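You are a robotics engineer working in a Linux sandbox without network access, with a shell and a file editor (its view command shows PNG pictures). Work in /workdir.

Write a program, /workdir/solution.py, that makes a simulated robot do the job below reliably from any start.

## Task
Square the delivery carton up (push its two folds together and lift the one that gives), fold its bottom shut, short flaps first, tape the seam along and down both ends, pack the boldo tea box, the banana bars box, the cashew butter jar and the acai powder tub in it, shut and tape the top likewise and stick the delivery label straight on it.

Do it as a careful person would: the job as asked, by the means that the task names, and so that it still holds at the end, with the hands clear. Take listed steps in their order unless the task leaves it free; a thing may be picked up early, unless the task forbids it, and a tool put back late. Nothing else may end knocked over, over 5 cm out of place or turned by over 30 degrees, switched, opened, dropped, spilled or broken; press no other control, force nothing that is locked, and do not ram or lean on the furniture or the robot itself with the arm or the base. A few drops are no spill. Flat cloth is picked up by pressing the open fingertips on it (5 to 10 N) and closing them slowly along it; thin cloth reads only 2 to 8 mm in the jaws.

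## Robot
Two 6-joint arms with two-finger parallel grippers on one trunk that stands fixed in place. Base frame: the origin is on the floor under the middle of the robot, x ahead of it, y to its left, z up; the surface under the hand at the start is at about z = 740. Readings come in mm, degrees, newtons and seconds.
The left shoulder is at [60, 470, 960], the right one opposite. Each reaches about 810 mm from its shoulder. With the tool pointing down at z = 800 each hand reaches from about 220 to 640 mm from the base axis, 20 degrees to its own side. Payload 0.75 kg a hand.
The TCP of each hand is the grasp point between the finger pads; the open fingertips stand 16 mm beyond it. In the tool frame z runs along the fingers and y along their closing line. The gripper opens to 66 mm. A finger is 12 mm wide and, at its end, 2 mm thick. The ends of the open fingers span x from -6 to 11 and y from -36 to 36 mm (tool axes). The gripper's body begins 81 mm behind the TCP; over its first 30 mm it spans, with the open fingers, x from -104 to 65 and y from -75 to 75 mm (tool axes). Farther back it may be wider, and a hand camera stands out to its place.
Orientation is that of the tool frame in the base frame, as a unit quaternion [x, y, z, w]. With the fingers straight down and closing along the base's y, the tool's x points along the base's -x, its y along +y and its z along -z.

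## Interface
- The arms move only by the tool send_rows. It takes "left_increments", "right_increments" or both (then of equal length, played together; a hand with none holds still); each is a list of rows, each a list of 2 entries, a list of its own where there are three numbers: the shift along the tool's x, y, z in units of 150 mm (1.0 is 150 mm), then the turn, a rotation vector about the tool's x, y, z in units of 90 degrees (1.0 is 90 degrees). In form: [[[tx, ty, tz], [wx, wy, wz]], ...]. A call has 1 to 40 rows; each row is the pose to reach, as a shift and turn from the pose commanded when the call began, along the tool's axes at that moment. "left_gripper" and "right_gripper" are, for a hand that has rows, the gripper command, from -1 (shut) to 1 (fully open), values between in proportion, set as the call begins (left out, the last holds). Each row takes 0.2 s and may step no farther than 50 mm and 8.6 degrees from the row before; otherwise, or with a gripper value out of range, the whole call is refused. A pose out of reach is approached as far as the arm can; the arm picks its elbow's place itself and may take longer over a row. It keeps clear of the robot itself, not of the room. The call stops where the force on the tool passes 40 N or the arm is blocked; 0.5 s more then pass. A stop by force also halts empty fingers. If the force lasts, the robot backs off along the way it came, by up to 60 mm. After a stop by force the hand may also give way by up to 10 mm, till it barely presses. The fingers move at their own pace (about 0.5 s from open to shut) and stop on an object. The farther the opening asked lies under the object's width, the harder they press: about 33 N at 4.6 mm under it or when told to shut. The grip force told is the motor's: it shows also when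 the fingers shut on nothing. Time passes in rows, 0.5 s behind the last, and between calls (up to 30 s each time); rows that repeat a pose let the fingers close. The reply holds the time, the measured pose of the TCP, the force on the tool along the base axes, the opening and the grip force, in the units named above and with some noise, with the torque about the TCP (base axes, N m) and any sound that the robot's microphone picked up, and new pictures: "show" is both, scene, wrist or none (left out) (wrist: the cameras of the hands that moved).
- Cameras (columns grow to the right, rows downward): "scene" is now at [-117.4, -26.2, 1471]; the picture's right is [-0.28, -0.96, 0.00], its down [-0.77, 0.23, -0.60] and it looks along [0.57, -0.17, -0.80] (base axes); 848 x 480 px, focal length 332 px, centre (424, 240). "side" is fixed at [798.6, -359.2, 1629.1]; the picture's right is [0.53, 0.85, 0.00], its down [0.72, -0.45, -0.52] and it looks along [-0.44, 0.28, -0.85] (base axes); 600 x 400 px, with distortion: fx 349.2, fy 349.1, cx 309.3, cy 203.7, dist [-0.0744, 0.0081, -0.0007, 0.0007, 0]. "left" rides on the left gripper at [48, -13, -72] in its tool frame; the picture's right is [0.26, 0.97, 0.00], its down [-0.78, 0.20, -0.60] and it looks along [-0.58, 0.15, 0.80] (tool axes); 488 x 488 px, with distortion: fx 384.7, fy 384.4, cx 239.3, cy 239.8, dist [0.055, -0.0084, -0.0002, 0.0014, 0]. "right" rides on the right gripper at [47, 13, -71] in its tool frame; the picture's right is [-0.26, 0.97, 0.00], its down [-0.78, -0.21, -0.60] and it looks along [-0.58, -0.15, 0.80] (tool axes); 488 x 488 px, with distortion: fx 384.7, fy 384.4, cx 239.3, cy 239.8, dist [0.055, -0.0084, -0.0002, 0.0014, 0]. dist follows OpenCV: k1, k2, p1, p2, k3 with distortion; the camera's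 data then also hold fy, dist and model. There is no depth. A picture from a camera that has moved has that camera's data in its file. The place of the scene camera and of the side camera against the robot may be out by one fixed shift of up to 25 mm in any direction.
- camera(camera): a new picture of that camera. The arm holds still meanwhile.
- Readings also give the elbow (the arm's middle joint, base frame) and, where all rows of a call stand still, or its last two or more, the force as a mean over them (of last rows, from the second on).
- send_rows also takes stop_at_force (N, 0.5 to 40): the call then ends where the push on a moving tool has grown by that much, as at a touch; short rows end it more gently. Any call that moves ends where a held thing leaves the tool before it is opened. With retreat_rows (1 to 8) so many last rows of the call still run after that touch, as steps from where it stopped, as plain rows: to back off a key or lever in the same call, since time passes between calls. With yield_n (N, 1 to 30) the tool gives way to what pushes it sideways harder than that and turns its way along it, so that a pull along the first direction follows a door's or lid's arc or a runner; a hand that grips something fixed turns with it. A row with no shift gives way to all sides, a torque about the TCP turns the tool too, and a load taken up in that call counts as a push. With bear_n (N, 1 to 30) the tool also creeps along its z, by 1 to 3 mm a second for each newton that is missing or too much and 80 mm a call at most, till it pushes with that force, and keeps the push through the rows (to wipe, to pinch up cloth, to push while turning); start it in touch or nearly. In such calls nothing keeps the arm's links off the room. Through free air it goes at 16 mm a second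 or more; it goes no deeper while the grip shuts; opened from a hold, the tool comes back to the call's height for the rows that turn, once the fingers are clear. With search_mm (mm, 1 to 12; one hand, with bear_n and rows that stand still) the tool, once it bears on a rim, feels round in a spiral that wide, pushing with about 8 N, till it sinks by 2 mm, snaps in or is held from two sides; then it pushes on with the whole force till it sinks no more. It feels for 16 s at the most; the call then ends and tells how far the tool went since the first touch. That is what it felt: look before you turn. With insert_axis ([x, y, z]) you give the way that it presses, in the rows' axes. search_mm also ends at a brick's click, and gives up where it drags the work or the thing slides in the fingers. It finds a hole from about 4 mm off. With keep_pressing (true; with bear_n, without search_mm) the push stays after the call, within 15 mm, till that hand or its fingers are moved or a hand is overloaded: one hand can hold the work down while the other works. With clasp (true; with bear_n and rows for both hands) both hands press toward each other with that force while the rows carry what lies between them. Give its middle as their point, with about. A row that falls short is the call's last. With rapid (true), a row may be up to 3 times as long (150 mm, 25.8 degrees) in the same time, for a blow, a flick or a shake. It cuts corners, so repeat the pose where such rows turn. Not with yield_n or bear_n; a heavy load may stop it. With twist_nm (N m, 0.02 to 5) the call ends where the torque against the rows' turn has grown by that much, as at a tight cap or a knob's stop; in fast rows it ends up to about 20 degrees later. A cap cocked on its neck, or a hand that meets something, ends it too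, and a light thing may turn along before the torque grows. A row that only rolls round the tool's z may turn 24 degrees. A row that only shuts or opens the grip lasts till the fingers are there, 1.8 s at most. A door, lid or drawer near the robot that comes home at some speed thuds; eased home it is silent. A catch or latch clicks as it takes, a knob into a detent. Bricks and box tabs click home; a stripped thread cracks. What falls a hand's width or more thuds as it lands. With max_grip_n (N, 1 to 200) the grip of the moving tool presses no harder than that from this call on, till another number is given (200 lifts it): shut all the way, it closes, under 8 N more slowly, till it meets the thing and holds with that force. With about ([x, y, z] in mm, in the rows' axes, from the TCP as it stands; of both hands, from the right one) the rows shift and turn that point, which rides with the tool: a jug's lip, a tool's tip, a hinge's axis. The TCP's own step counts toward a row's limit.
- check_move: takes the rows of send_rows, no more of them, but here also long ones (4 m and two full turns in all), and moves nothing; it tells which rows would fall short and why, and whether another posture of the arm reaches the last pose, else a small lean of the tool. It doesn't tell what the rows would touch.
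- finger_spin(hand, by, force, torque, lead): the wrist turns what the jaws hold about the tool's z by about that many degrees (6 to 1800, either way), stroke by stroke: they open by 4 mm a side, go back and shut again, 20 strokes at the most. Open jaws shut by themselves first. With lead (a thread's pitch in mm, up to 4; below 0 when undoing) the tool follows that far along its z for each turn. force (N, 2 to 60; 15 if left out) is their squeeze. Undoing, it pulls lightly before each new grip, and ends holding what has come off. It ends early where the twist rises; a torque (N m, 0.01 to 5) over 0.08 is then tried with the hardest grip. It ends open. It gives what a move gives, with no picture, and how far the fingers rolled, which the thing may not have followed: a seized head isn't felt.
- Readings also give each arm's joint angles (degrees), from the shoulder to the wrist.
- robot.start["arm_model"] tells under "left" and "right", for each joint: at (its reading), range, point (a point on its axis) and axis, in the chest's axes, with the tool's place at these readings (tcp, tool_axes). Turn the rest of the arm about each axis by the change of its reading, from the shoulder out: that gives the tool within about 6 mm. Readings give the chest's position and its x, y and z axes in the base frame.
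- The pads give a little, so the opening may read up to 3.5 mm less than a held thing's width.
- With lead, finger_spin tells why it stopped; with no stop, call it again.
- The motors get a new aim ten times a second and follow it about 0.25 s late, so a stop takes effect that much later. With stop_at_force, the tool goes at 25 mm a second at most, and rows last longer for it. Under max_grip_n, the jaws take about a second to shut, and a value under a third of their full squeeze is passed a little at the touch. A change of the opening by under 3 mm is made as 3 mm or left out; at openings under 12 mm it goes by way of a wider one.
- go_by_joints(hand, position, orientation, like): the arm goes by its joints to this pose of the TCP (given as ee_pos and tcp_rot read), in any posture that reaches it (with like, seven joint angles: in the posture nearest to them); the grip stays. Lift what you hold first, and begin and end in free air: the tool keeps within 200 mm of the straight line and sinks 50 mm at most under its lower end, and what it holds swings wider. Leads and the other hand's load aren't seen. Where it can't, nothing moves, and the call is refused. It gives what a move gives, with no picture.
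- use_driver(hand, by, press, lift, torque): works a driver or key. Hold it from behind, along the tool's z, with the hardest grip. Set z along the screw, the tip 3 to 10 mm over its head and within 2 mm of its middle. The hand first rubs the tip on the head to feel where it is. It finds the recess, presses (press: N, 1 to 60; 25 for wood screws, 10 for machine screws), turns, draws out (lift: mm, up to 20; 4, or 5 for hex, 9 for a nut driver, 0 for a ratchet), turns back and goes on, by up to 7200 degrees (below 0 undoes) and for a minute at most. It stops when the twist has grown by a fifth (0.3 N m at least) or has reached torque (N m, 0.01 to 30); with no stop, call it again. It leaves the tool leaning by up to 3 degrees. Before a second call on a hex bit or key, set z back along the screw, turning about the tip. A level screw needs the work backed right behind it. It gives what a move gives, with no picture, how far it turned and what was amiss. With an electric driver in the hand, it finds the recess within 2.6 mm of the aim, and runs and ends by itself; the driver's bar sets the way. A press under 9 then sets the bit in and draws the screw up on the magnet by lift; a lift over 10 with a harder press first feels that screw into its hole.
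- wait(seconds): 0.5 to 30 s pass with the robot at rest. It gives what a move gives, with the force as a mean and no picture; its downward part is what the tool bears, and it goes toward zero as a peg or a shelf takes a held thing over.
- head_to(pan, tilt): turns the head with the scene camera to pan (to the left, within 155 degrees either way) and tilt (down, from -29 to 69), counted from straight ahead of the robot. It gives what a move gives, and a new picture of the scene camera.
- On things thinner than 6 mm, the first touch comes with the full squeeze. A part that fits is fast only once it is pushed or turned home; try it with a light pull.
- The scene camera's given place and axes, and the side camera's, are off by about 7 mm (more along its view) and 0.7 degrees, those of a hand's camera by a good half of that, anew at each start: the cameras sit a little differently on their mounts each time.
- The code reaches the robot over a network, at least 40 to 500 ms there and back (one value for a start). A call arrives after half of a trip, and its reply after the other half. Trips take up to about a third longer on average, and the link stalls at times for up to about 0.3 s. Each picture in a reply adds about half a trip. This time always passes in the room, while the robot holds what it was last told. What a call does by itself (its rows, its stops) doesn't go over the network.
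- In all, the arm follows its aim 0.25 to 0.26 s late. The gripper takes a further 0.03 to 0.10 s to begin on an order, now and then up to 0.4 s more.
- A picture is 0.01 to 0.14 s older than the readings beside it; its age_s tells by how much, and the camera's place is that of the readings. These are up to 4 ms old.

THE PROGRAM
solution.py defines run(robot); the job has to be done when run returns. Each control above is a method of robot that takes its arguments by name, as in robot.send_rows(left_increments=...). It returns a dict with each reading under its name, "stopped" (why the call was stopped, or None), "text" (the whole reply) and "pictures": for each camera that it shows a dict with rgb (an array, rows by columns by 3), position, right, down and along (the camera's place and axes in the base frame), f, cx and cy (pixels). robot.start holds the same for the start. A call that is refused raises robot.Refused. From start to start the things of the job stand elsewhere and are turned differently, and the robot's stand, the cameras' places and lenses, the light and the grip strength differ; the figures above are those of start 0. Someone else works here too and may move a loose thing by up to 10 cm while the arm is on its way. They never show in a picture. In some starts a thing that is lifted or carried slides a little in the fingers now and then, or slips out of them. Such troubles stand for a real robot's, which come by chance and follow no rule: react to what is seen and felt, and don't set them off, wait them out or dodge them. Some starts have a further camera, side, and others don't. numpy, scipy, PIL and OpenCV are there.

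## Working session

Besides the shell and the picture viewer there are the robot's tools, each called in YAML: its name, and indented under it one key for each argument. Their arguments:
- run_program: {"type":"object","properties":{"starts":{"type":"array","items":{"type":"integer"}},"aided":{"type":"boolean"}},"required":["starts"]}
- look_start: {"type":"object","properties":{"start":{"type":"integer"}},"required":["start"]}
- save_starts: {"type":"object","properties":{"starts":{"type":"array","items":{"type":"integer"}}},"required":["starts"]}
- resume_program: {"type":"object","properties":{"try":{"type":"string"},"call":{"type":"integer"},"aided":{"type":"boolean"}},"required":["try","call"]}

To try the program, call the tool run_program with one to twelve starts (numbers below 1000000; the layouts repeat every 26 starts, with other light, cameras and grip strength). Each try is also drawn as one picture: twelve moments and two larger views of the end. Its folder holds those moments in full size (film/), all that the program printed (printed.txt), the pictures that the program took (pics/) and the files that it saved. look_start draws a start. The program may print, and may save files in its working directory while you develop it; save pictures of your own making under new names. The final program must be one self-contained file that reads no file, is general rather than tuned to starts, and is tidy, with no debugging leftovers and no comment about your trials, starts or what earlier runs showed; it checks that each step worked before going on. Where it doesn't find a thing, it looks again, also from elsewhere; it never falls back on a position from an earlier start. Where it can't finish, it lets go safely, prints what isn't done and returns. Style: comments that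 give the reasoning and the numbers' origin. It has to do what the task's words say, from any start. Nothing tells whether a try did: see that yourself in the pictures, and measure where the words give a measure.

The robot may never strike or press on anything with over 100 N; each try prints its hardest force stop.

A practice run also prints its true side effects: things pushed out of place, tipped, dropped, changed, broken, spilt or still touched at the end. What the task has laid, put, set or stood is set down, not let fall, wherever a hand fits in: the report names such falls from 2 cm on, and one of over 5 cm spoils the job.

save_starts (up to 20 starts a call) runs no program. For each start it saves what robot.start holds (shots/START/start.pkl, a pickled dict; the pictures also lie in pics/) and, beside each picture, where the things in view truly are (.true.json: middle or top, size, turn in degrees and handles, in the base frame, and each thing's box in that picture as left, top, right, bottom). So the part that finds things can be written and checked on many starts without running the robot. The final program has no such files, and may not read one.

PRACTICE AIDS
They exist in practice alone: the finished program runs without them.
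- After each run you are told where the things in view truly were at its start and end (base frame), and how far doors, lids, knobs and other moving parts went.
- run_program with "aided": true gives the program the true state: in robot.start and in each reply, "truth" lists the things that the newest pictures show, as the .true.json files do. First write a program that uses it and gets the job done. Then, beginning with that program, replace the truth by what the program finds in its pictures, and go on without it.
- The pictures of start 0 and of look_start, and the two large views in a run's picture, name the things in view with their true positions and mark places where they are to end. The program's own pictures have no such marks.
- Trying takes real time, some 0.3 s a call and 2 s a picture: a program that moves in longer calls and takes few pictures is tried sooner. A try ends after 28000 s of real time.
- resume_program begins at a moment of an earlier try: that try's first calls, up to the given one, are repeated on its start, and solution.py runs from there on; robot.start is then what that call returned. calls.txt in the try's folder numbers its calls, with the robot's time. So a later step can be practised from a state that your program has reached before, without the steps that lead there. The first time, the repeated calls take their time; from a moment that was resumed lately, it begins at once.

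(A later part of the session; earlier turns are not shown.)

run_program:
  starts: [116,117,118,119,120,121,122,123,125,126,127,128]

```text
start 116: the program ran to its end; ended at 1455 s after 727 calls; force stops 0; side effects: none; picture: runs/097_start116/film.png
truly, at the start (base frame, mm): delivery carton middle [457.0, -182.0, 742.0], turned -91.0 degrees; boldo tea box middle [366.0, 257.0, 770.0], turned -120.0 degrees; delivery carton inside top [413.0, -182.0, 818.0], turned -91.0 degrees; banana bars box middle [463.0, 54.0, 761.0], turned -57.0 degrees; cashew butter jar middle [334.0, 24.0, 773.0], turned -71.0 degrees; acai powder tub middle [525.0, 237.0, 777.0], turned 113.0 degrees; delivery label middle [580.0, 107.0, 815.0], turned -91.0 degrees; delivery carton left bottom flap middle [373.0, -146.0, 748.0], turned to 0.0 degrees (shut 90.0, open 0.0); delivery carton front bottom flap middle [368.0, -181.0, 742.0], turned to 0.0 degrees (shut 90.0, open 0.0); delivery carton left wall middle [458.0, -147.0, 748.0], turned to 2.0 degrees (shut 90.0, open 0.0); delivery carton back bottom flap middle [367.0, -331.0, 751.0], turned to 0.0 degrees (shut 90.0, open 0.0); delivery carton back wall middle [456.0, -332.0, 751.0], turned to 178.0 degrees (shut 90.0, open 0.0); delivery carton left top flap middle [542.0, -148.0, 748.0], turned to 0.0 degrees (shut 90.0, open 0.0); delivery carton front top flap middle [546.0, -183.0, 742.0], turned to 0.0 degrees (shut 90.0, open 0.0); delivery carton back top flap middle [544.0, -333.0, 751.0], turned to 0.0 degrees (shut 90.0, open 0.0); label feeder middle [606.0, 106.0, 777.0], turned -91.0 degrees
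truly, at the end (base frame, mm): boldo tea box middle [377.0, -104.0, 777.0], turned -120.0 degrees; delivery carton inside top [436.0, -141.0, 748.0], turned -28.0 degrees; banana bars box middle [496.0, -155.0, 768.0], turned -117.0 degrees; cashew butter jar middle [419.0, -173.0, 776.0], turned 159.0 degrees; acai powder tub middle [453.0, -106.0, 781.0], turned 136.0 degrees; delivery label middle [451.0, -110.0, 845.0], turned -117.0 degrees
truly, parts that move: delivery carton left bottom flap turns from 90 (shut) to 0 (open) degrees: 0 at the start, -2.4 to 106.3 on the way, 89.7 at the end; delivery carton front bottom flap turns from 90 (shut) to 0 (open) degrees: 0 at the start, -0.8 to 90.4 on the way, 90 at the end; delivery carton left wall turns from 90 (shut) to 0 (open) degrees: 2 at the start, 2 to 135 on the way, 87.5 at the end; delivery carton back bottom flap turns from 90 (shut) to 0 (open) degrees: 0 at the start, -3.8 to 90.3 on the way, 90 at the end; delivery carton back wall turns from 90 (shut) to 0 (open) degrees: 178 at the start, 45 to 178 on the way, 92.5 at the end; delivery carton left top flap turns from 90 (shut) to 0 (open) degrees: 0 at the start, 0 to 96.2 on the way, 90 at the end; delivery carton front top flap turns from 90 (shut) to 0 (open) degrees: 0 at the start, -3.5 to 90.4 on the way, 90.3 at the end; delivery carton back top flap turns from 90 (shut) to 0 (open) degrees: 0 at the start, -1.2 to 90.3 on the way, 90.2 at the end

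start 117: the program ran to its end; ended at 1515 s after 776 calls; force stops 0; side effects: none; picture: runs/097_start117/film.png
truly, at the start (base frame, mm): delivery carton middle [424.0, -277.0, 742.0], turned -103.0 degrees; boldo tea box middle [368.0, -18.0, 770.0], turned -111.0 degrees; delivery carton inside top [381.0, -267.0, 818.0], turned -103.0 degrees; banana bars box middle [461.0, -52.0, 761.0], turned -113.0 degrees; cashew butter jar middle [510.0, 61.0, 773.0], turned -111.0 degrees; acai powder tub middle [425.0, 162.0, 777.0], turned 59.0 degrees; delivery label middle [625.0, 53.0, 815.0], turned -102.0 degrees; delivery carton back wall middle [391.0, -423.0, 751.0], turned to 178.0 degrees (shut 90.0, open 0.0); delivery carton back top flap middle [477.0, -443.0, 751.0], turned to 0.0 degrees (shut 90.0, open 0.0); delivery carton right top flap middle [466.0, -476.0, 744.0], turned to -0.0 degrees (shut 90.0, open 0.0); delivery carton front top flap middle [511.0, -297.0, 742.0], turned to 0.0 degrees (shut 90.0, open 0.0); delivery carton left wall middle [432.0, -243.0, 748.0], turned to 2.0 degrees (shut 90.0, open 0.0); delivery carton back bottom flap middle [304.0, -403.0, 751.0], turned to 0.0 degrees (shut 90.0, open 0.0); delivery carton left top flap middle [515.0, -262.0, 748.0], turned to 0.0 degrees (shut 90.0, open 0.0); delivery carton front bottom flap middle [338.0, -257.0, 742.0], turned to 0.0 degrees (shut 90.0, open 0.0); delivery carton left bottom flap middle [349.0, -224.0, 748.0], turned to 0.0 degrees (shut 90.0, open 0.0)
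truly, at the end (base frame, mm): delivery carton middle [474.0, -81.0, 792.0], turned -29.0 degrees; boldo tea box middle [384.0, -101.0, 777.0], turned -122.0 degrees; delivery carton inside top [437.0, -148.0, 748.0], turned -29.0 degrees; banana bars box middle [495.0, -165.0, 768.0], turned -118.0 degrees; cashew butter jar middle [419.0, -178.0, 776.0], turned 71.0 degrees; acai powder tub middle [450.0, -115.0, 781.0], turned 151.0 degrees; delivery label middle [449.0, -118.0, 845.0], turned -118.0 degrees
truly, parts that move: delivery carton back wall turns from 90 (shut) to 0 (open) degrees: 178 at the start, 45 to 178 on the way, 92.4 at the end; delivery carton back top flap turns from 90 (shut) to 0 (open) degrees: 0 at the start, -0.6 to 90.3 on the way, 90.2 at the end; delivery carton right top flap turns from 90 (shut) to 0 (open) degrees: -0 at the start, -0 to 103.6 on the way, 90 at the end; delivery carton front top flap turns from 90 (shut) to 0 (open) degrees: 0 at the start, -6.4 to 90.3 on the way, 90.3 at the end; delivery carton left wall turns from 90 (shut) to 0 (open) degrees: 2 at the start, 2 to 135 on the way, 87.6 at the end; delivery carton back bottom flap turns from 90 (shut) to 0 (open) degrees: 0 at the start, -3.5 to 90.3 on the way, 90 at the end; delivery carton left top flap turns from 90 (shut) to 0 (open) degrees: 0 at the start, -0.6 to 95.9 on the way, 90 at the end; delivery carton front bottom flap turns from 90 (shut) to 0 (open) degrees: 0 at the start, -1.5 to 90.5 on the way, 90 at the end

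start 118: the program ran to its end; ended at 1319 s after 750 calls; force stops 0; side effects: none; picture: runs/097_start118/film.png
truly, at the start (base frame, mm): delivery carton middle [494.0, -122.0, 742.0], turned -87.0 degrees; boldo tea box middle [350.0, 119.0, 770.0], turned -76.0 degrees; delivery carton inside top [449.0, -124.0, 818.0], turned -87.0 degrees; banana bars box middle [516.0, 121.0, 761.0], turned -158.0 degrees; cashew butter jar middle [456.0, 366.0, 773.0], turned -75.0 degrees; acai powder tub middle [441.0, 256.0, 777.0], turned 126.0 degrees; delivery label middle [661.0, 174.0, 815.0], turned -67.0 degrees; delivery carton left bottom flap middle [407.0, -91.0, 748.0], turned to 0.0 degrees (shut 90.0, open 0.0); delivery carton front bottom flap middle [405.0, -126.0, 742.0], turned to 0.0 degrees (shut 90.0, open 0.0); delivery carton back bottom flap middle [413.0, -276.0, 751.0], turned to 0.0 degrees (shut 90.0, open 0.0); delivery carton left wall middle [492.0, -87.0, 748.0], turned to 2.0 degrees (shut 90.0, open 0.0); delivery carton back wall middle [501.0, -272.0, 751.0], turned to 178.0 degrees (shut 90.0, open 0.0); delivery carton left top flap middle [577.0, -82.0, 748.0], turned to 0.0 degrees (shut 90.0, open 0.0); delivery carton front top flap middle [582.0, -117.0, 742.0], turned to 0.0 degrees (shut 90.0, open 0.0); delivery carton back top flap middle [590.0, -267.0, 751.0], turned to 0.0 degrees (shut 90.0, open 0.0)
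truly, at the end (base frame, mm): delivery carton middle [517.0, -78.0, 792.0], turned -32.0 degrees; boldo tea box middle [423.0, -95.0, 777.0], turned -127.0 degrees; delivery carton inside top [476.0, -143.0, 748.0], turned -32.0 degrees; banana bars box middle [529.0, -163.0, 768.0], turned 57.0 degrees; cashew butter jar middle [452.0, -173.0, 776.0], turned 103.0 degrees; acai powder tub middle [491.0, -114.0, 781.0], turned 134.0 degrees; delivery label middle [490.0, -114.0, 845.0], turned -121.0 degrees
truly, parts that move: delivery carton left bottom flap turns from 90 (shut) to 0 (open) degrees: 0 at the start, -2.2 to 105.3 on the way, 89.7 at the end; delivery carton front bottom flap turns from 90 (shut) to 0 (open) degrees: 0 at the start, 0 to 90.4 on the way, 90 at the end; delivery carton back bottom flap turns from 90 (shut) to 0 (open) degrees: 0 at the start, -2.9 to 90.3 on the way, 90 at the end; delivery carton left wall turns from 90 (shut) to 0 (open) degrees: 2 at the start, 2 to 135 on the way, 87.5 at the end; delivery carton back wall turns from 90 (shut) to 0 (open) degrees: 178 at the start, 45 to 178 on the way, 92.5 at the end; delivery carton left top flap turns from 90 (shut) to 0 (open) degrees: 0 at the start, -0.8 to 96.6 on the way, 90 at the end; delivery carton front top flap turns from 90 (shut) to 0 (open) degrees: 0 at the start, -2.5 to 90.3 on the way, 90.3 at the end; delivery carton back top flap turns from 90 (shut) to 0 (open) degrees: 0 at the start, -0.7 to 90.3 on the way, 90.2 at the end

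start 119: the program ran to its end; ended at 1443 s after 835 calls; force stops 0; side effects: none; picture: runs/097_start119/film.png
truly, at the start (base frame, mm): delivery carton middle [456.0, -224.0, 742.0], turned -54.0 degrees; boldo tea box middle [323.0, 72.0, 770.0], turned 3.0 degrees; delivery carton inside top [421.0, -250.0, 818.0], turned -54.0 degrees; banana bars box middle [447.0, -17.0, 761.0], turned 129.0 degrees; cashew butter jar middle [327.0, 189.0, 773.0], turned 18.0 degrees; acai powder tub middle [470.0, 207.0, 777.0], turned -107.0 degrees; delivery label middle [587.0, 48.0, 815.0], turned -73.0 degrees; delivery carton left bottom flap middle [367.0, -246.0, 748.0], turned to 0.0 degrees (shut 90.0, open 0.0); delivery carton front bottom flap middle [385.0, -276.0, 742.0], turned to 0.0 degrees (shut 90.0, open 0.0); delivery carton left wall middle [436.0, -195.0, 748.0], turned to 2.0 degrees (shut 90.0, open 0.0); label feeder middle [611.0, 55.0, 777.0], turned -73.0 degrees; delivery carton left top flap middle [504.0, -145.0, 748.0], turned to 0.0 degrees (shut 90.0, open 0.0); delivery carton back bottom flap middle [474.0, -397.0, 751.0], turned to 0.0 degrees (shut 90.0, open 0.0); delivery carton back wall middle [546.0, -344.0, 751.0], turned to 178.0 degrees (shut 90.0, open 0.0); delivery carton front top flap middle [528.0, -171.0, 742.0], turned to 0.0 degrees (shut 90.0, open 0.0); delivery carton back top flap middle [617.0, -291.0, 751.0], turned to 0.0 degrees (shut 90.0, open 0.0)
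truly, at the end (base frame, mm): boldo tea box middle [372.0, -102.0, 777.0], turned 59.0 degrees; delivery carton inside top [427.0, -144.0, 748.0], turned -28.0 degrees; banana bars box middle [485.0, -158.0, 768.0], turned 63.0 degrees; cashew butter jar middle [407.0, -180.0, 776.0], turned 176.0 degrees; acai powder tub middle [443.0, -113.0, 781.0], turned -80.0 degrees; delivery label middle [437.0, -113.0, 845.0], turned -117.0 degrees; green tape gun middle [474.0, -562.0, 769.0], turned 2.0 degrees
truly, parts that move: delivery carton left bottom flap turns from 90 (shut) to 0 (open) degrees: 0 at the start, -2.8 to 105.3 on the way, 89.7 at the end; delivery carton front bottom flap turns from 90 (shut) to 0 (open) degrees: 0 at the start, 0 to 90.3 on the way, 90 at the end; delivery carton left wall turns from 90 (shut) to 0 (open) degrees: 2 at the start, 2 to 135 on the way, 87.5 at the end; delivery carton left top flap turns from 90 (shut) to 0 (open) degrees: 0 at the start, -0.7 to 99.5 on the way, 90 at the end; delivery carton back bottom flap turns from 90 (shut) to 0 (open) degrees: 0 at the start, -2.7 to 90.3 on the way, 90 at the end; delivery carton back wall turns from 90 (shut) to 0 (open) degrees: 178 at the start, 45 to 178 on the way, 92.5 at the end; delivery carton front top flap turns from 90 (shut) to 0 (open) degrees: 0 at the start, -1.8 to 90.3 on the way, 90.3 at the end; delivery carton back top flap turns from 90 (shut) to 0 (open) degrees: 0 at the start, -3.8 to 90.3 on the way, 90.2 at the end

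start 120: the program ran to its end; ended at 1662 s after 742 calls; force stops 0; side effects: none; picture: runs/097_start120/film.png
truly, at the start (base frame, mm): delivery carton middle [345.0, -89.0, 742.0], turned -84.0 degrees; boldo tea box middle [285.0, 174.0, 770.0], turned -11.0 degrees; delivery carton inside top [301.0, -93.0, 818.0], turned -84.0 degrees; banana bars box middle [430.0, 107.0, 761.0], turned -7.0 degrees; cashew butter jar middle [329.0, 310.0, 773.0], turned 128.0 degrees; acai powder tub middle [506.0, 275.0, 777.0], turned 121.0 degrees; delivery label middle [587.0, 128.0, 815.0], turned -74.0 degrees; delivery carton back wall middle [362.0, -238.0, 751.0], turned to 178.0 degrees (shut 90.0, open 0.0); delivery carton front top flap middle [434.0, -79.0, 742.0], turned to 0.0 degrees (shut 90.0, open 0.0); delivery carton back top flap middle [450.0, -228.0, 751.0], turned to 0.0 degrees (shut 90.0, open 0.0); delivery carton left wall middle [342.0, -54.0, 748.0], turned to 2.0 degrees (shut 90.0, open 0.0); delivery carton left top flap middle [426.0, -44.0, 748.0], turned to 0.0 degrees (shut 90.0, open 0.0); delivery carton front bottom flap middle [257.0, -98.0, 742.0], turned to 0.0 degrees (shut 90.0, open 0.0); delivery carton back bottom flap middle [274.0, -247.0, 751.0], turned to 0.0 degrees (shut 90.0, open 0.0); delivery carton left bottom flap middle [257.0, -63.0, 748.0], turned to 0.0 degrees (shut 90.0, open 0.0); leaflet middle [700.0, -163.0, 873.0], turned -88.0 degrees
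truly, at the end (base frame, mm): delivery carton middle [474.0, -75.0, 792.0], turned -28.0 degrees; boldo tea box middle [388.0, -101.0, 777.0], turned 62.0 degrees; delivery carton inside top [439.0, -143.0, 748.0], turned -28.0 degrees; banana bars box middle [495.0, -160.0, 768.0], turned 62.0 degrees; cashew butter jar middle [422.0, -179.0, 776.0], turned -94.0 degrees; acai powder tub middle [456.0, -111.0, 781.0], turned 161.0 degrees; delivery label middle [452.0, -113.0, 845.0], turned -116.0 degrees; green tape gun middle [454.0, -537.0, 769.0], turned 26.0 degrees
truly, parts that move: delivery carton back wall turns from 90 (shut) to 0 (open) degrees: 178 at the start, 45 to 178 on the way, 92.5 at the end; delivery carton front top flap turns from 90 (shut) to 0 (open) degrees: 0 at the start, -4.4 to 90.3 on the way, 90.3 at the end; delivery carton back top flap turns from 90 (shut) to 0 (open) degrees: 0 at the start, -1.2 to 90.3 on the way, 90.2 at the end; delivery carton left wall turns from 90 (shut) to 0 (open) degrees: 2 at the start, 2 to 135 on the way, 87.5 at the end; delivery carton left top flap turns from 90 (shut) to 0 (open) degrees: 0 at the start, 0 to 96.8 on the way, 90 at the end; delivery carton front bottom flap turns from 90 (shut) to 0 (open) degrees: 0 at the start, 0 to 90.3 on the way, 90 at the end; delivery carton back bottom flap turns from 90 (shut) to 0 (open) degrees: 0 at the start, -3.1 to 90.3 on the way, 90 at the end; delivery carton left bottom flap turns from 90 (shut) to 0 (open) degrees: 0 at the start, -2.8 to 106.5 on the way, 89.7 at the end

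start 121: the program ran to its end; ended at 1355 s after 777 calls; force stops 0; side effects: none; picture: runs/097_start121/film.png
truly, at the start (base frame, mm): delivery carton middle [378.0, -207.0, 742.0], turned -83.0 degrees; boldo tea box middle [369.0, 84.0, 770.0], turned -19.0 degrees; delivery carton inside top [334.0, -212.0, 818.0], turned -83.0 degrees; banana bars box middle [445.0, -34.0, 761.0], turned -22.0 degrees; cashew butter jar middle [339.0, -15.0, 773.0], turned 173.0 degrees; acai powder tub middle [428.0, 263.0, 777.0], turned -57.0 degrees; delivery label middle [526.0, 80.0, 815.0], turned -77.0 degrees; delivery carton back wall middle [395.0, -356.0, 751.0], turned to 178.0 degrees (shut 90.0, open 0.0); delivery carton back top flap middle [484.0, -346.0, 751.0], turned to 0.0 degrees (shut 90.0, open 0.0); delivery carton front top flap middle [466.0, -197.0, 742.0], turned to 0.0 degrees (shut 90.0, open 0.0); delivery carton left wall middle [374.0, -172.0, 748.0], turned to 2.0 degrees (shut 90.0, open 0.0); delivery carton left top flap middle [459.0, -162.0, 748.0], turned to 0.0 degrees (shut 90.0, open 0.0); delivery carton back bottom flap middle [307.0, -366.0, 751.0], turned to 0.0 degrees (shut 90.0, open 0.0); delivery carton front bottom flap middle [290.0, -217.0, 742.0], turned to 0.0 degrees (shut 90.0, open 0.0); delivery carton left bottom flap middle [290.0, -182.0, 748.0], turned to 0.0 degrees (shut 90.0, open 0.0); leaflet middle [735.0, -283.0, 873.0], turned -112.0 degrees
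truly, at the end (base frame, mm): delivery carton middle [469.0, -77.0, 792.0], turned -30.0 degrees; boldo tea box middle [383.0, -95.0, 777.0], turned -122.0 degrees; delivery carton inside top [430.0, -143.0, 748.0], turned -30.0 degrees; banana bars box middle [485.0, -162.0, 768.0], turned -121.0 degrees; cashew butter jar middle [413.0, -177.0, 776.0], turned -103.0 degrees; acai powder tub middle [452.0, -113.0, 781.0], turned -95.0 degrees; delivery label middle [440.0, -113.0, 845.0], turned -119.0 degrees; green tape gun middle [388.0, -565.0, 769.0], turned 5.0 degrees
truly, parts that move: delivery carton back wall turns from 90 (shut) to 0 (open) degrees: 178 at the start, 45 to 178 on the way, 92.5 at the end; delivery carton back top flap turns from 90 (shut) to 0 (open) degrees: 0 at the start, -8.2 to 90.3 on the way, 90.2 at the end; delivery carton front top flap turns from 90 (shut) to 0 (open) degrees: 0 at the start, -5.4 to 90.3 on the way, 90.3 at the end; delivery carton left wall turns from 90 (shut) to 0 (open) degrees: 2 at the start, 2 to 135 on the way, 87.5 at the end; delivery carton left top flap turns from 90 (shut) to 0 (open) degrees: 0 at the start, 0 to 94.8 on the way, 89.9 at the end; delivery carton back bottom flap turns from 90 (shut) to 0 (open) degrees: 0 at the start, -3.7 to 90.3 on the way, 90 at the end; delivery carton front bottom flap turns from 90 (shut) to 0 (open) degrees: 0 at the start, -0.4 to 90.4 on the way, 90 at the end; delivery carton left bottom flap turns from 90 (shut) to 0 (open) degrees: 0 at the start, -2.5 to 105.3 on the way, 89.7 at the end

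start 122: the program ran to its end; ended at 1413 s after 726 calls; force stops 0; side effects: none; picture: runs/097_start122/film.png
truly, at the start (base frame, mm): delivery carton middle [434.0, -187.0, 742.0], turned -78.0 degrees; boldo tea box middle [309.0, 8.0, 770.0], turned 107.0 degrees; delivery carton inside top [391.0, -196.0, 818.0], turned -78.0 degrees; banana bars box middle [493.0, -25.0, 761.0], turned 170.0 degrees; cashew butter jar middle [333.0, 112.0, 773.0], turned -97.0 degrees; acai powder tub middle [461.0, 181.0, 777.0], turned 134.0 degrees; delivery label middle [565.0, 89.0, 815.0], turned -101.0 degrees; delivery carton left bottom flap middle [344.0, -169.0, 748.0], turned to 0.0 degrees (shut 90.0, open 0.0); delivery carton front bottom flap middle [347.0, -205.0, 742.0], turned to 0.0 degrees (shut 90.0, open 0.0); delivery carton left wall middle [427.0, -152.0, 748.0], turned to 2.0 degrees (shut 90.0, open 0.0); delivery carton back bottom flap middle [378.0, -351.0, 751.0], turned to 0.0 degrees (shut 90.0, open 0.0); delivery carton back wall middle [465.0, -333.0, 751.0], turned to 178.0 degrees (shut 90.0, open 0.0); delivery carton left top flap middle [510.0, -135.0, 748.0], turned to 0.0 degrees (shut 90.0, open 0.0); delivery carton front top flap middle [521.0, -168.0, 742.0], turned to 0.0 degrees (shut 90.0, open 0.0); delivery carton right bottom flap middle [389.0, -385.0, 744.0], turned to -0.0 degrees (shut 90.0, open 0.0); delivery carton right wall middle [472.0, -368.0, 744.0], turned to 2.0 degrees (shut 90.0, open 0.0)
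truly, at the end (base frame, mm): boldo tea box middle [373.0, -103.0, 777.0], turned 61.0 degrees; delivery carton inside top [427.0, -146.0, 748.0], turned -28.0 degrees; banana bars box middle [485.0, -156.0, 768.0], turned 62.0 degrees; cashew butter jar middle [409.0, -182.0, 776.0], turned 63.0 degrees; acai powder tub middle [446.0, -113.0, 781.0], turned -180.0 degrees; delivery label middle [442.0, -115.0, 845.0], turned -116.0 degrees; green tape gun middle [387.0, -590.0, 769.0], turned 3.0 degrees
truly, parts that move: delivery carton left bottom flap turns from 90 (shut) to 0 (open) degrees: 0 at the start, 0 to 120.5 on the way, 89.7 at the end; delivery carton front bottom flap turns from 90 (shut) to 0 (open) degrees: 0 at the start, -6.3 to 90.4 on the way, 90 at the end; delivery carton left wall turns from 90 (shut) to 0 (open) degrees: 2 at the start, 2 to 135 on the way, 87.9 at the end; delivery carton back bottom flap turns from 90 (shut) to 0 (open) degrees: 0 at the start, -3 to 90.3 on the way, 90 at the end; delivery carton back wall turns from 90 (shut) to 0 (open) degrees: 178 at the start, 45 to 178 on the way, 92.1 at the end; delivery carton left top flap turns from 90 (shut) to 0 (open) degrees: 0 at the start, 0 to 97.8 on the way, 90 at the end; delivery carton front top flap turns from 90 (shut) to 0 (open) degrees: 0 at the start, -5.7 to 90.3 on the way, 90.3 at the end; delivery carton right bottom flap turns from 90 (shut) to 0 (open) degrees: -0 at the start, -0.6 to 100.1 on the way, 89.7 at the end

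start 123: the program ran to its end; ended at 1523 s after 759 calls; force stops 0; side effects: none; picture: runs/097_start123/film.png
truly, at the start (base frame, mm): boldo tea box middle [394.0, 66.0, 770.0], turned -109.0 degrees; delivery carton inside top [347.0, -145.0, 818.0], turned -74.0 degrees; banana bars box middle [529.0, 83.0, 761.0], turned 62.0 degrees; cashew butter jar middle [401.0, 183.0, 773.0], turned -109.0 degrees; acai powder tub middle [446.0, 281.0, 777.0], turned 71.0 degrees; delivery label middle [657.0, 156.0, 815.0], turned -83.0 degrees; delivery carton back bottom flap middle [345.0, -302.0, 751.0], turned to 0.0 degrees (shut 90.0, open 0.0); delivery carton back wall middle [431.0, -277.0, 751.0], turned to 178.0 degrees (shut 90.0, open 0.0); delivery carton front bottom flap middle [304.0, -157.0, 742.0], turned to 0.0 degrees (shut 90.0, open 0.0); delivery carton left bottom flap middle [298.0, -123.0, 748.0], turned to 0.0 degrees (shut 90.0, open 0.0); delivery carton left wall middle [380.0, -99.0, 748.0], turned to 2.0 degrees (shut 90.0, open 0.0); delivery carton back top flap middle [516.0, -253.0, 751.0], turned to 0.0 degrees (shut 90.0, open 0.0); delivery carton front top flap middle [475.0, -109.0, 742.0], turned to 0.0 degrees (shut 90.0, open 0.0); delivery carton left top flap middle [462.0, -76.0, 748.0], turned to 0.0 degrees (shut 90.0, open 0.0); delivery carton right top flap middle [522.0, -287.0, 744.0], turned to -0.0 degrees (shut 90.0, open 0.0); label feeder middle [682.0, 159.0, 777.0], turned -83.0 degrees
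truly, at the end (base frame, mm): boldo tea box middle [380.0, -105.0, 777.0], turned -123.0 degrees; delivery carton inside top [436.0, -146.0, 748.0], turned -29.0 degrees; banana bars box middle [491.0, -166.0, 768.0], turned 65.0 degrees; cashew butter jar middle [417.0, -176.0, 776.0], turned 138.0 degrees; acai powder tub middle [452.0, -110.0, 781.0], turned 73.0 degrees; delivery label middle [448.0, -117.0, 845.0], turned -118.0 degrees
truly, parts that move: delivery carton back bottom flap turns from 90 (shut) to 0 (open) degrees: 0 at the start, -2.2 to 90.3 on the way, 90 at the end; delivery carton back wall turns from 90 (shut) to 0 (open) degrees: 178 at the start, 45 to 178 on the way, 92.5 at the end; delivery carton front bottom flap turns from 90 (shut) to 0 (open) degrees: 0 at the start, 0 to 90.4 on the way, 90 at the end; delivery carton left bottom flap turns from 90 (shut) to 0 (open) degrees: 0 at the start, -2.6 to 107.4 on the way, 89.7 at the end; delivery carton left wall turns from 90 (shut) to 0 (open) degrees: 2 at the start, 2 to 135 on the way, 87.5 at the end; delivery carton back top flap turns from 90 (shut) to 0 (open) degrees: 0 at the start, -1.2 to 90.3 on the way, 90.2 at the end; delivery carton front top flap turns from 90 (shut) to 0 (open) degrees: 0 at the start, -3.9 to 90.4 on the way, 90.3 at the end; delivery carton left top flap turns from 90 (shut) to 0 (open) degrees: 0 at the start, 0 to 96.8 on the way, 90 at the end

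start 125: the program ran to its end; ended at 1272 s after 691 calls; force stops 0; side effects: none; picture: runs/097_start125/film.png
truly, at the start (base frame, mm): delivery carton middle [490.0, -228.0, 742.0], turned -86.0 degrees; boldo tea box middle [300.0, 91.0, 770.0], turned -95.0 degrees; delivery carton inside top [445.0, -232.0, 818.0], turned -86.0 degrees; banana bars box middle [335.0, 218.0, 761.0], turned -117.0 degrees; cashew butter jar middle [383.0, -14.0, 773.0], turned -6.0 degrees; acai powder tub middle [526.0, -21.0, 777.0], turned -39.0 degrees; delivery label middle [566.0, 153.0, 815.0], turned -97.0 degrees; delivery carton left bottom flap middle [402.0, -200.0, 748.0], turned to 0.0 degrees (shut 90.0, open 0.0); delivery carton front bottom flap middle [401.0, -235.0, 742.0], turned to 0.0 degrees (shut 90.0, open 0.0); delivery carton left wall middle [487.0, -193.0, 748.0], turned to 2.0 degrees (shut 90.0, open 0.0); delivery carton back bottom flap middle [413.0, -385.0, 751.0], turned to 0.0 degrees (shut 90.0, open 0.0); delivery carton left top flap middle [572.0, -187.0, 748.0], turned to 0.0 degrees (shut 90.0, open 0.0); delivery carton back wall middle [502.0, -378.0, 751.0], turned to 178.0 degrees (shut 90.0, open 0.0); delivery carton front top flap middle [578.0, -221.0, 742.0], turned to 0.0 degrees (shut 90.0, open 0.0); label feeder middle [592.0, 150.0, 777.0], turned -97.0 degrees; delivery carton back top flap middle [590.0, -371.0, 751.0], turned to 0.0 degrees (shut 90.0, open 0.0)
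truly, at the end (base frame, mm): boldo tea box middle [376.0, -98.0, 777.0], turned 57.0 degrees; delivery carton inside top [433.0, -142.0, 748.0], turned -28.0 degrees; banana bars box middle [492.0, -157.0, 768.0], turned 63.0 degrees; cashew butter jar middle [410.0, -175.0, 776.0], turned -137.0 degrees; acai powder tub middle [445.0, -108.0, 781.0], turned 33.0 degrees; delivery label middle [444.0, -111.0, 845.0], turned -117.0 degrees
truly, parts that move: delivery carton left bottom flap turns from 90 (shut) to 0 (open) degrees: 0 at the start, 0 to 106.4 on the way, 89.7 at the end; delivery carton front bottom flap turns from 90 (shut) to 0 (open) degrees: 0 at the start, 0 to 90.3 on the way, 90 at the end; delivery carton left wall turns from 90 (shut) to 0 (open) degrees: 2 at the start, 2 to 135 on the way, 87.8 at the end; delivery carton back bottom flap turns from 90 (shut) to 0 (open) degrees: 0 at the start, -3.7 to 90.3 on the way, 90 at the end; delivery carton left top flap turns from 90 (shut) to 0 (open) degrees: 0 at the start, 0 to 95.6 on the way, 90 at the end; delivery carton back wall turns from 90 (shut) to 0 (open) degrees: 178 at the start, 45 to 178 on the way, 92.2 at the end; delivery carton front top flap turns from 90 (shut) to 0 (open) degrees: 0 at the start, -3.7 to 90.3 on the way, 90.3 at the end; delivery carton back top flap turns from 90 (shut) to 0 (open) degrees: 0 at the start, -1.3 to 90.3 on the way, 90.2 at the end

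start 126: the program ran to its end; ended at 1309 s after 725 calls; force stops 0; side effects: none; picture: runs/097_start126/film.png
truly, at the start (base frame, mm): boldo tea box middle [383.0, -60.0, 770.0], turned -135.0 degrees; delivery carton inside top [385.0, -265.0, 818.0], turned -124.0 degrees; banana bars box middle [508.0, -99.0, 761.0], turned 24.0 degrees; cashew butter jar middle [387.0, 73.0, 773.0], turned -99.0 degrees; acai powder tub middle [447.0, 142.0, 777.0], turned -83.0 degrees; delivery label middle [544.0, 31.0, 815.0], turned -110.0 degrees; label feeder middle [569.0, 22.0, 777.0], turned -110.0 degrees; delivery carton left bottom flap middle [371.0, -214.0, 748.0], turned to 0.0 degrees (shut 90.0, open 0.0); delivery carton left wall middle [441.0, -261.0, 748.0], turned to 2.0 degrees (shut 90.0, open 0.0); delivery carton front bottom flap middle [348.0, -241.0, 742.0], turned to 0.0 degrees (shut 90.0, open 0.0); delivery carton back wall middle [338.0, -415.0, 751.0], turned to 178.0 degrees (shut 90.0, open 0.0); delivery carton back bottom flap middle [264.0, -365.0, 751.0], turned to 0.0 degrees (shut 90.0, open 0.0); delivery carton left top flap middle [512.0, -309.0, 748.0], turned to 0.0 degrees (shut 90.0, open 0.0); delivery carton front top flap middle [495.0, -340.0, 742.0], turned to 0.0 degrees (shut 90.0, open 0.0); delivery carton back top flap middle [412.0, -464.0, 751.0], turned to 0.0 degrees (shut 90.0, open 0.0)
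truly, at the end (base frame, mm): boldo tea box middle [379.0, -108.0, 777.0], turned -121.0 degrees; delivery carton inside top [434.0, -147.0, 748.0], turned -28.0 degrees; banana bars box middle [493.0, -159.0, 768.0], turned 63.0 degrees; cashew butter jar middle [418.0, -182.0, 776.0], turned 46.0 degrees; acai powder tub middle [451.0, -118.0, 781.0], turned 11.0 degrees; delivery label middle [443.0, -119.0, 845.0], turned -118.0 degrees
truly, parts that move: delivery carton left bottom flap turns from 90 (shut) to 0 (open) degrees: 0 at the start, 0 to 103.3 on the way, 89.7 at the end; delivery carton left wall turns from 90 (shut) to 0 (open) degrees: 2 at the start, 2 to 135 on the way, 87.8 at the end; delivery carton front bottom flap turns from 90 (shut) to 0 (open) degrees: 0 at the start, 0 to 90.3 on the way, 90 at the end; delivery carton back wall turns from 90 (shut) to 0 (open) degrees: 178 at the start, 45 to 178 on the way, 92.2 at the end; delivery carton back bottom flap turns from 90 (shut) to 0 (open) degrees: 0 at the start, -2.6 to 90.3 on the way, 90 at the end; delivery carton left top flap turns from 90 (shut) to 0 (open) degrees: 0 at the start, -0.5 to 94.5 on the way, 90 at the end; delivery carton front top flap turns from 90 (shut) to 0 (open) degrees: 0 at the start, -1.5 to 90.3 on the way, 90.3 at the end; delivery carton back top flap turns from 90 (shut) to 0 (open) degrees: 0 at the start, -1.3 to 90.3 on the way, 90.2 at the end

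start 127: the program ran to its end; ended at 1389 s after 748 calls; force stops 0; side effects: none; picture: runs/097_start127/film.png
truly, at the start (base frame, mm): delivery carton middle [359.0, -268.0, 742.0], turned -83.0 degrees; boldo tea box middle [334.0, -63.0, 770.0], turned 97.0 degrees; delivery carton inside top [315.0, -274.0, 818.0], turned -83.0 degrees; banana bars box middle [443.0, -10.0, 761.0], turned 107.0 degrees; cashew butter jar middle [393.0, 149.0, 773.0], turned 70.0 degrees; acai powder tub middle [527.0, 112.0, 777.0], turned -76.0 degrees; delivery label middle [646.0, 67.0, 815.0], turned -128.0 degrees; delivery carton left wall middle [355.0, -234.0, 748.0], turned to 2.0 degrees (shut 90.0, open 0.0); delivery carton left top flap middle [439.0, -223.0, 748.0], turned to 0.0 degrees (shut 90.0, open 0.0); delivery carton left bottom flap middle [270.0, -244.0, 748.0], turned to 0.0 degrees (shut 90.0, open 0.0); delivery carton front top flap middle [447.0, -257.0, 742.0], turned to 0.0 degrees (shut 90.0, open 0.0); delivery carton front bottom flap middle [271.0, -279.0, 742.0], turned to 0.0 degrees (shut 90.0, open 0.0); delivery carton back wall middle [377.0, -417.0, 751.0], turned to 178.0 degrees (shut 90.0, open 0.0); delivery carton back top flap middle [466.0, -406.0, 751.0], turned to 0.0 degrees (shut 90.0, open 0.0); delivery carton back bottom flap middle [289.0, -428.0, 751.0], turned to 0.0 degrees (shut 90.0, open 0.0)
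truly, at the end (base frame, mm): boldo tea box middle [379.0, -98.0, 777.0], turned 60.0 degrees; delivery carton inside top [435.0, -145.0, 748.0], turned -28.0 degrees; banana bars box middle [491.0, -156.0, 768.0], turned 63.0 degrees; cashew butter jar middle [410.0, -183.0, 776.0], turned -103.0 degrees; acai powder tub middle [448.0, -109.0, 781.0], turned -48.0 degrees; delivery label middle [446.0, -113.0, 845.0], turned -118.0 degrees
truly, parts that move: delivery carton left wall turns from 90 (shut) to 0 (open) degrees: 2 at the start, 2 to 135 on the way, 88.5 at the end; delivery carton left top flap turns from 90 (shut) to 0 (open) degrees: 0 at the start, -0.9 to 95.5 on the way, 90 at the end; delivery carton left bottom flap turns from 90 (shut) to 0 (open) degrees: 0 at the start, 0 to 101.7 on the way, 89.7 at the end; delivery carton front top flap turns from 90 (shut) to 0 (open) degrees: 0 at the start, -4.7 to 90.3 on the way, 90.3 at the end; delivery carton front bottom flap turns from 90 (shut) to 0 (open) degrees: 0 at the start, 0 to 90.3 on the way, 90 at the end; delivery carton back wall turns from 90 (shut) to 0 (open) degrees: 178 at the start, 45 to 178 on the way, 91.5 at the end; delivery carton back top flap turns from 90 (shut) to 0 (open) degrees: 0 at the start, -0.7 to 90.3 on the way, 90.2 at the end; delivery carton back bottom flap turns from 90 (shut) to 0 (open) degrees: 0 at the start, -3.2 to 90.3 on the way, 90 at the end

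start 128: the program ran to its end; ended at 1354 s after 752 calls; force stops 0; side effects: none; picture: runs/097_start128/film.png
truly, at the start (base frame, mm): delivery carton middle [500.0, -167.0, 742.0], turned -73.0 degrees; boldo tea box middle [330.0, 75.0, 770.0], turned -78.0 degrees; delivery carton inside top [457.0, -180.0, 818.0], turned -73.0 degrees; banana bars box middle [471.0, 68.0, 761.0], turned 70.0 degrees; cashew butter jar middle [319.0, 217.0, 773.0], turned -141.0 degrees; acai powder tub middle [472.0, 245.0, 777.0], turned 63.0 degrees; delivery label middle [614.0, 172.0, 815.0], turned -79.0 degrees; delivery carton left bottom flap middle [409.0, -158.0, 748.0], turned to 0.0 degrees (shut 90.0, open 0.0); delivery carton front bottom flap middle [415.0, -193.0, 742.0], turned to 0.0 degrees (shut 90.0, open 0.0); delivery carton left wall middle [490.0, -133.0, 748.0], turned to 2.0 degrees (shut 90.0, open 0.0); label feeder middle [639.0, 177.0, 777.0], turned -79.0 degrees; delivery carton back bottom flap middle [460.0, -336.0, 751.0], turned to 0.0 degrees (shut 90.0, open 0.0); delivery carton back wall middle [544.0, -310.0, 751.0], turned to 178.0 degrees (shut 90.0, open 0.0); delivery carton left top flap middle [571.0, -108.0, 748.0], turned to 0.0 degrees (shut 90.0, open 0.0); delivery carton front top flap middle [585.0, -141.0, 742.0], turned to 0.0 degrees (shut 90.0, open 0.0)
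truly, at the end (base frame, mm): delivery carton middle [474.0, -165.0, 792.0], turned -29.0 degrees; boldo tea box middle [386.0, -182.0, 777.0], turned 57.0 degrees; delivery carton inside top [437.0, -232.0, 748.0], turned -29.0 degrees; banana bars box middle [498.0, -242.0, 768.0], turned 61.0 degrees; cashew butter jar middle [423.0, -255.0, 776.0], turned 63.0 degrees; acai powder tub middle [457.0, -188.0, 781.0], turned 152.0 degrees; delivery label middle [614.0, 172.0, 815.0], turned -79.0 degrees
truly, parts that move: delivery carton left bottom flap turns from 90 (shut) to 0 (open) degrees: 0 at the start, -2.7 to 103.9 on the way, 89.7 at the end; delivery carton front bottom flap turns from 90 (shut) to 0 (open) degrees: 0 at the start, 0 to 90.3 on the way, 90 at the end; delivery carton left wall turns from 90 (shut) to 0 (open) degrees: 2 at the start, 2 to 135 on the way, 88.4 at the end; delivery carton back bottom flap turns from 90 (shut) to 0 (open) degrees: 0 at the start, -3.3 to 90.3 on the way, 90 at the end; delivery carton back wall turns from 90 (shut) to 0 (open) degrees: 178 at the start, 45 to 178 on the way, 91.6 at the end; delivery carton left top flap turns from 90 (shut) to 0 (open) degrees: 0 at the start, -0.2 to 96.7 on the way, 88.2 at the end; delivery carton front top flap turns from 90 (shut) to 0 (open) degrees: 0 at the start, -4.8 to 90.4 on the way, 50 at the end; delivery carton back top flap turns from 90 (shut) to 0 (open) degrees: 0 at the start, -1 to 90.3 on the way, 52.4 at the end
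```

```bash
cd /workdir; N=6 W=125 ./sm 097
```

```text
--- 097_start116: 0 1 2 3 3 4 5 6 7 8 9 10 11 12  END #723 t1449 real 3794
3 #194   EXC SABOTAGE right
3 #204   a short flap has not given way < check_push < push_short_flaps < push_short_flaps < fold_short_flaps < shut:2290
--- 097_start117: 0 1 1 2 3 3 4 5 6 7 8 9 10 11 12  END #772 t1509 real 3883
1 #129   the banana bars box has been moved < confirm < reach < take < shift < aside < <genexpr> < make_room < drag < square:
3 #225   EXC SABOTAGE left
3 #235   a short flap has not given way < check_push < push_short_flaps < push_short_flaps < fold_short_flaps < shut:2290
--- 097_start118: 0 1 2 3 3 4 5 6 7 8 8 8 9 10 11 12  END #746 t1315 real 3582
3 #182   EXC SABOTAGE right
3 #192   a short flap has not given way < check_push < push_short_flaps < push_short_flaps < fold_short_flaps < shut:2290
8 #465   a move was stopped: stopped in row 6 (left hand): the held thing left the tool; the commanded pose is now the measur
8 #465   the cashew butter jar does not show < confirm < reach < take < shift < bring < pack:2515
--- 097_start119: 0 1 1 2 3 3 4 5 6 7 8 9 10 11 12  END #831 t1440 real 3824
1 #194   EXC Cramped: the right hand has no room or reach for its next move < choose < choose < plan < squaring_ways < square
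3 #281   EXC SABOTAGE right
3 #291   a short flap has not given way < check_push < push_short_flaps < push_short_flaps < fold_short_flaps < shut:2290
--- 097_start120: 0 1 2 3 3 4 5 6 7 8 8 9 10 11 12  END #738 t1654 real 4086
3 #193   EXC SABOTAGE right
3 #202   a short flap has not given way < check_push < push_short_flaps < push_short_flaps < fold_short_flaps < shut:2290
8 #498   the cashew butter jar has not reached the carton's floor < pack:2526
--- 097_start121: 0 1 2 3 3 4 5 6 7 7 8 9 10 11 12  END #773 t1351 real 3675
3 #220   EXC SABOTAGE right
3 #230   a short flap has not given way < check_push < push_short_flaps < push_short_flaps < fold_short_flaps < shut:2290
7 #452   a move was stopped: stopped in row 1 (left hand): the held thing left the tool; the commanded pose is now the measur
--- 097_start122: 0 1 2 3 3 4 5 6 7 8 9 10 11 12  END #722 t1407 real 3728
3 #186   EXC SABOTAGE left
3 #195   a short flap has not given way < check_push < push_short_flaps < push_short_flaps < fold_short_flaps < shut:2290
--- 097_start123: 0 1 1 2 2 3 3 4 4 5 6 7 8 9 10 11 12  END #755 t1518 real 4014
1    the boldo tea box has been moved < confirm < reach < take < shift < aside < <genexpr> < make_room < square:2129
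2 #156   the carton has been moved < confirm < stand_up:2168
3 #184   EXC SABOTAGE right
3 #192   a short flap has not given way < check_push < push_short_flaps < push_short_flaps < fold_short_flaps < shut:2290
4 #318   the tape did not take from end to end < tape:2473
--- 097_start125: 0 1 1 2 3 4 5 6 7 8 9 10 11 12  END #687 t1267 real 3510
1    the cashew butter jar has been moved < confirm < reach < take < shift < aside < <genexpr> < make_room < drag < square:21
--- 097_start126: 0 1 1 2 3 4 5 6 7 8 9 10 11 12  END #721 t1304 real 3525
1 #137   a move was stopped: stopped in row 3 (right hand): the held thing left the tool; the commanded pose is now the measu
--- 097_start127: 0 1 2 3 4 5 6 7 8 9 10 11 12  END #744 t1384 real 3698
--- 097_start128: 0 1 2 3 3 4 5 6 7 8 9 10 11 11 11 11 11 11 11  END #748 t1343 real 3530
3 #193   EXC SABOTAGE right
3 #199   a short flap has not given way < check_push < push_short_flaps < push_short_flaps < fold_short_flaps < shut:2290
11 #625   a move was stopped: stopped in row 32 (right hand): the held thing left the tool; the commanded pose is now the mea
11 #641   EXC Cramped: the right hand has no room or reach for its next move < choose < choose < right_gun < take_gun < tape:
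11 #657   EXC Cramped: the right hand has no room or reach for its next move < choose < choose < right_gun < take_gun < tape:
11 #682   EXC Cramped: the right hand has no room or reach for its next move < choose < choose < right_gun < take_gun < tape:
```

```bash
cd /workdir && grep -n "== 11" runs/097_start128/log.txt | head -2; sed -n '/== 11/,$p' runs/097_start128/log.txt | grep -v "see \(leaf\|label\|carton\)" | cut -c1-200 | head -44; ls runs/097_start128/pics/*.png | xargs -n1 basename | tr '\n' ' ' | tail -c 700
```

```text
421:== 11 tape the top #603 t1037 real 2726
446:== 11 tape the top #631 t1094 real 2906
== 11 tape the top #603 t1037 real 2726
    chose L ['near', 'press'] [0] gap 42 [65,43,62,145,-29,44]
  #611 t1049 over L m[-2,-3,0] F[-12,8,1] o66 
  #614 t1051 near L m[1,0,2] F[0,0,4] o66 
  #615 t1053 press L m[0,3,-3] F[-1,0,21] o66 
    see tape gun [617] 0.65 [604,-588,772,25,0] d[4,0,0,0,0]
    see tape gun [617] 0.71 [608,-585,772,24,0] d[4,3,0,0,0]
    chose R ['down', 'up'] [0] gap 36 [-12,49,53,0,78,149]
    chose R ['down', 'up'] [0] gap 36 [-12,49,53,0,78,149]
    see tape gun [619, 620] 0.66 [609,-585,772,24,0] d[1,0,0,0,0]
  #621 t1066 over R m[-1,0,0] F[-15,11,0] o45 
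  #623 t1068 down R m[0,-1,1] F[2,-2,3] o45 
  #625 t1076 up R m[-2,2,-2] F[2,-3,-10] o22 
    chose R ['behind', 'stick'] [0] gap 47 [7,24,95,-71,-59,59]
  ! 626 send_rows ['heard: thud', 'stopped in row 32 (right hand): the held thing left the tool; the commanded pose is now the measured one'] stopped in row 32 (right hand): the held thing left the to
  EXC <run_path>.Trouble: a move was stopped: stopped in row 32 (right hand): the held thing left the tool; the commanded pose is now the measured one < lose_track:373 < play:403 < travel:727 < tape:2
  RECOVER
    see tape gun [631] 0.00 [636,-537,772,91,0] NO
    see tape gun [631] 0.61 [853,-654,772,92,0] d[217,-117,0,1,0]
== 11 tape the top #631 t1094 real 2906
    chose L ['near', 'press'] [0] gap 42 [65,43,62,145,-29,45]
  #637 t1110 over L m[-2,-1,3] F[-11,7,0] o66 
  #640 t1112 near L m[0,-1,4] F[1,0,4] o66 
  #641 t1114 press L m[-2,3,-3] F[-3,2,21] o66 
    see tape gun [643] 0.61 [853,-655,772,91,0] d[-1,0,0,-1,0]
    see tape gun [643] 0.61 [853,-655,772,91,0] d[0,0,0,0,0]
  EXC <run_path>.Cramped: the right hand has no room or reach for its next move < choose:653 < choose:2695 < right_gun:2339 < take_gun:2346 < tape:2454 < go:2749
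  WHY right ['over', 'down', 'up'] 0 reachable of 225 []
    [('over', 841), ('down', 836), ('up', 889)]
    [('over', 841), ('down', 836), ('up', 889)]
  RECOVER
    see tape gun [647] 0.60 [853,-655,772,91,0] d[0,0,0,0,0]
    see tape gun [647] 0.60 [852,-655,772,91,0] d[0,0,0,0,0]
== 11 tape the top #647 t1129 real 2992
    chose L ['near', 'press'] [0] gap 43 [65,43,63,145,-29,44]
  #653 t1144 over L m[-1,-6,2] F[-12,9,0] o66 
  #656 t1146 near L m[0,-3,3] F[1,-1,4] o66 
  #657 t1148 press L m[-1,0,-3] F[3,-2,20] o66 
    see tape gun [659] 0.61 [852,-655,772,91,0] d[0,0,0,0,0]
    see tape gun [659] 0.61 [852,-655,772,91,0] d[0,0,0,0,0]
  EXC <run_path>.Cramped: the right hand has no room or reach for its next move < choose:653 < choose:2695 < right_gun:2339 < take_gun:2346 < tape:2454 < go:2749
  WHY right ['over', 'down', 'up'] 0 reachable of 225 []
    [('over', 840), ('down', 836), ('up', 889)]
    [('over', 840), ('down', 836), ('up', 889)]
ne.png 615_scene.png 620_scene.png 629_scene.png 630_scene.png 636_scene.png 637_left.png 643_scene.png 644_scene.png 646_scene.png 647_right.png 649_right.png 658_scene.png 662_scene.png 663_left.png 669_scene.png 670_scene.png 674_scene.png 678_scene.png 679_left.png 685_scene.png 686_scene.png 690_scene.png 694_scene.png 701_scene.png 705_scene.png 706_left.png 710_scene.png 711_scene.png 715_scene.png 717_scene.png 724_scene.png 728_scene.png 729_left.png 735_scene.png 736_scene.png 740_scene.png 742_scene.png 749_scene.png 753_scene.png 754_left.png 759_scene.png 760_scene.png 764_scene.png 766_scene.png 773_scene.png 775_scene.png 776_scene.png 777_left.png 778_right.png 779_scene.png 
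```

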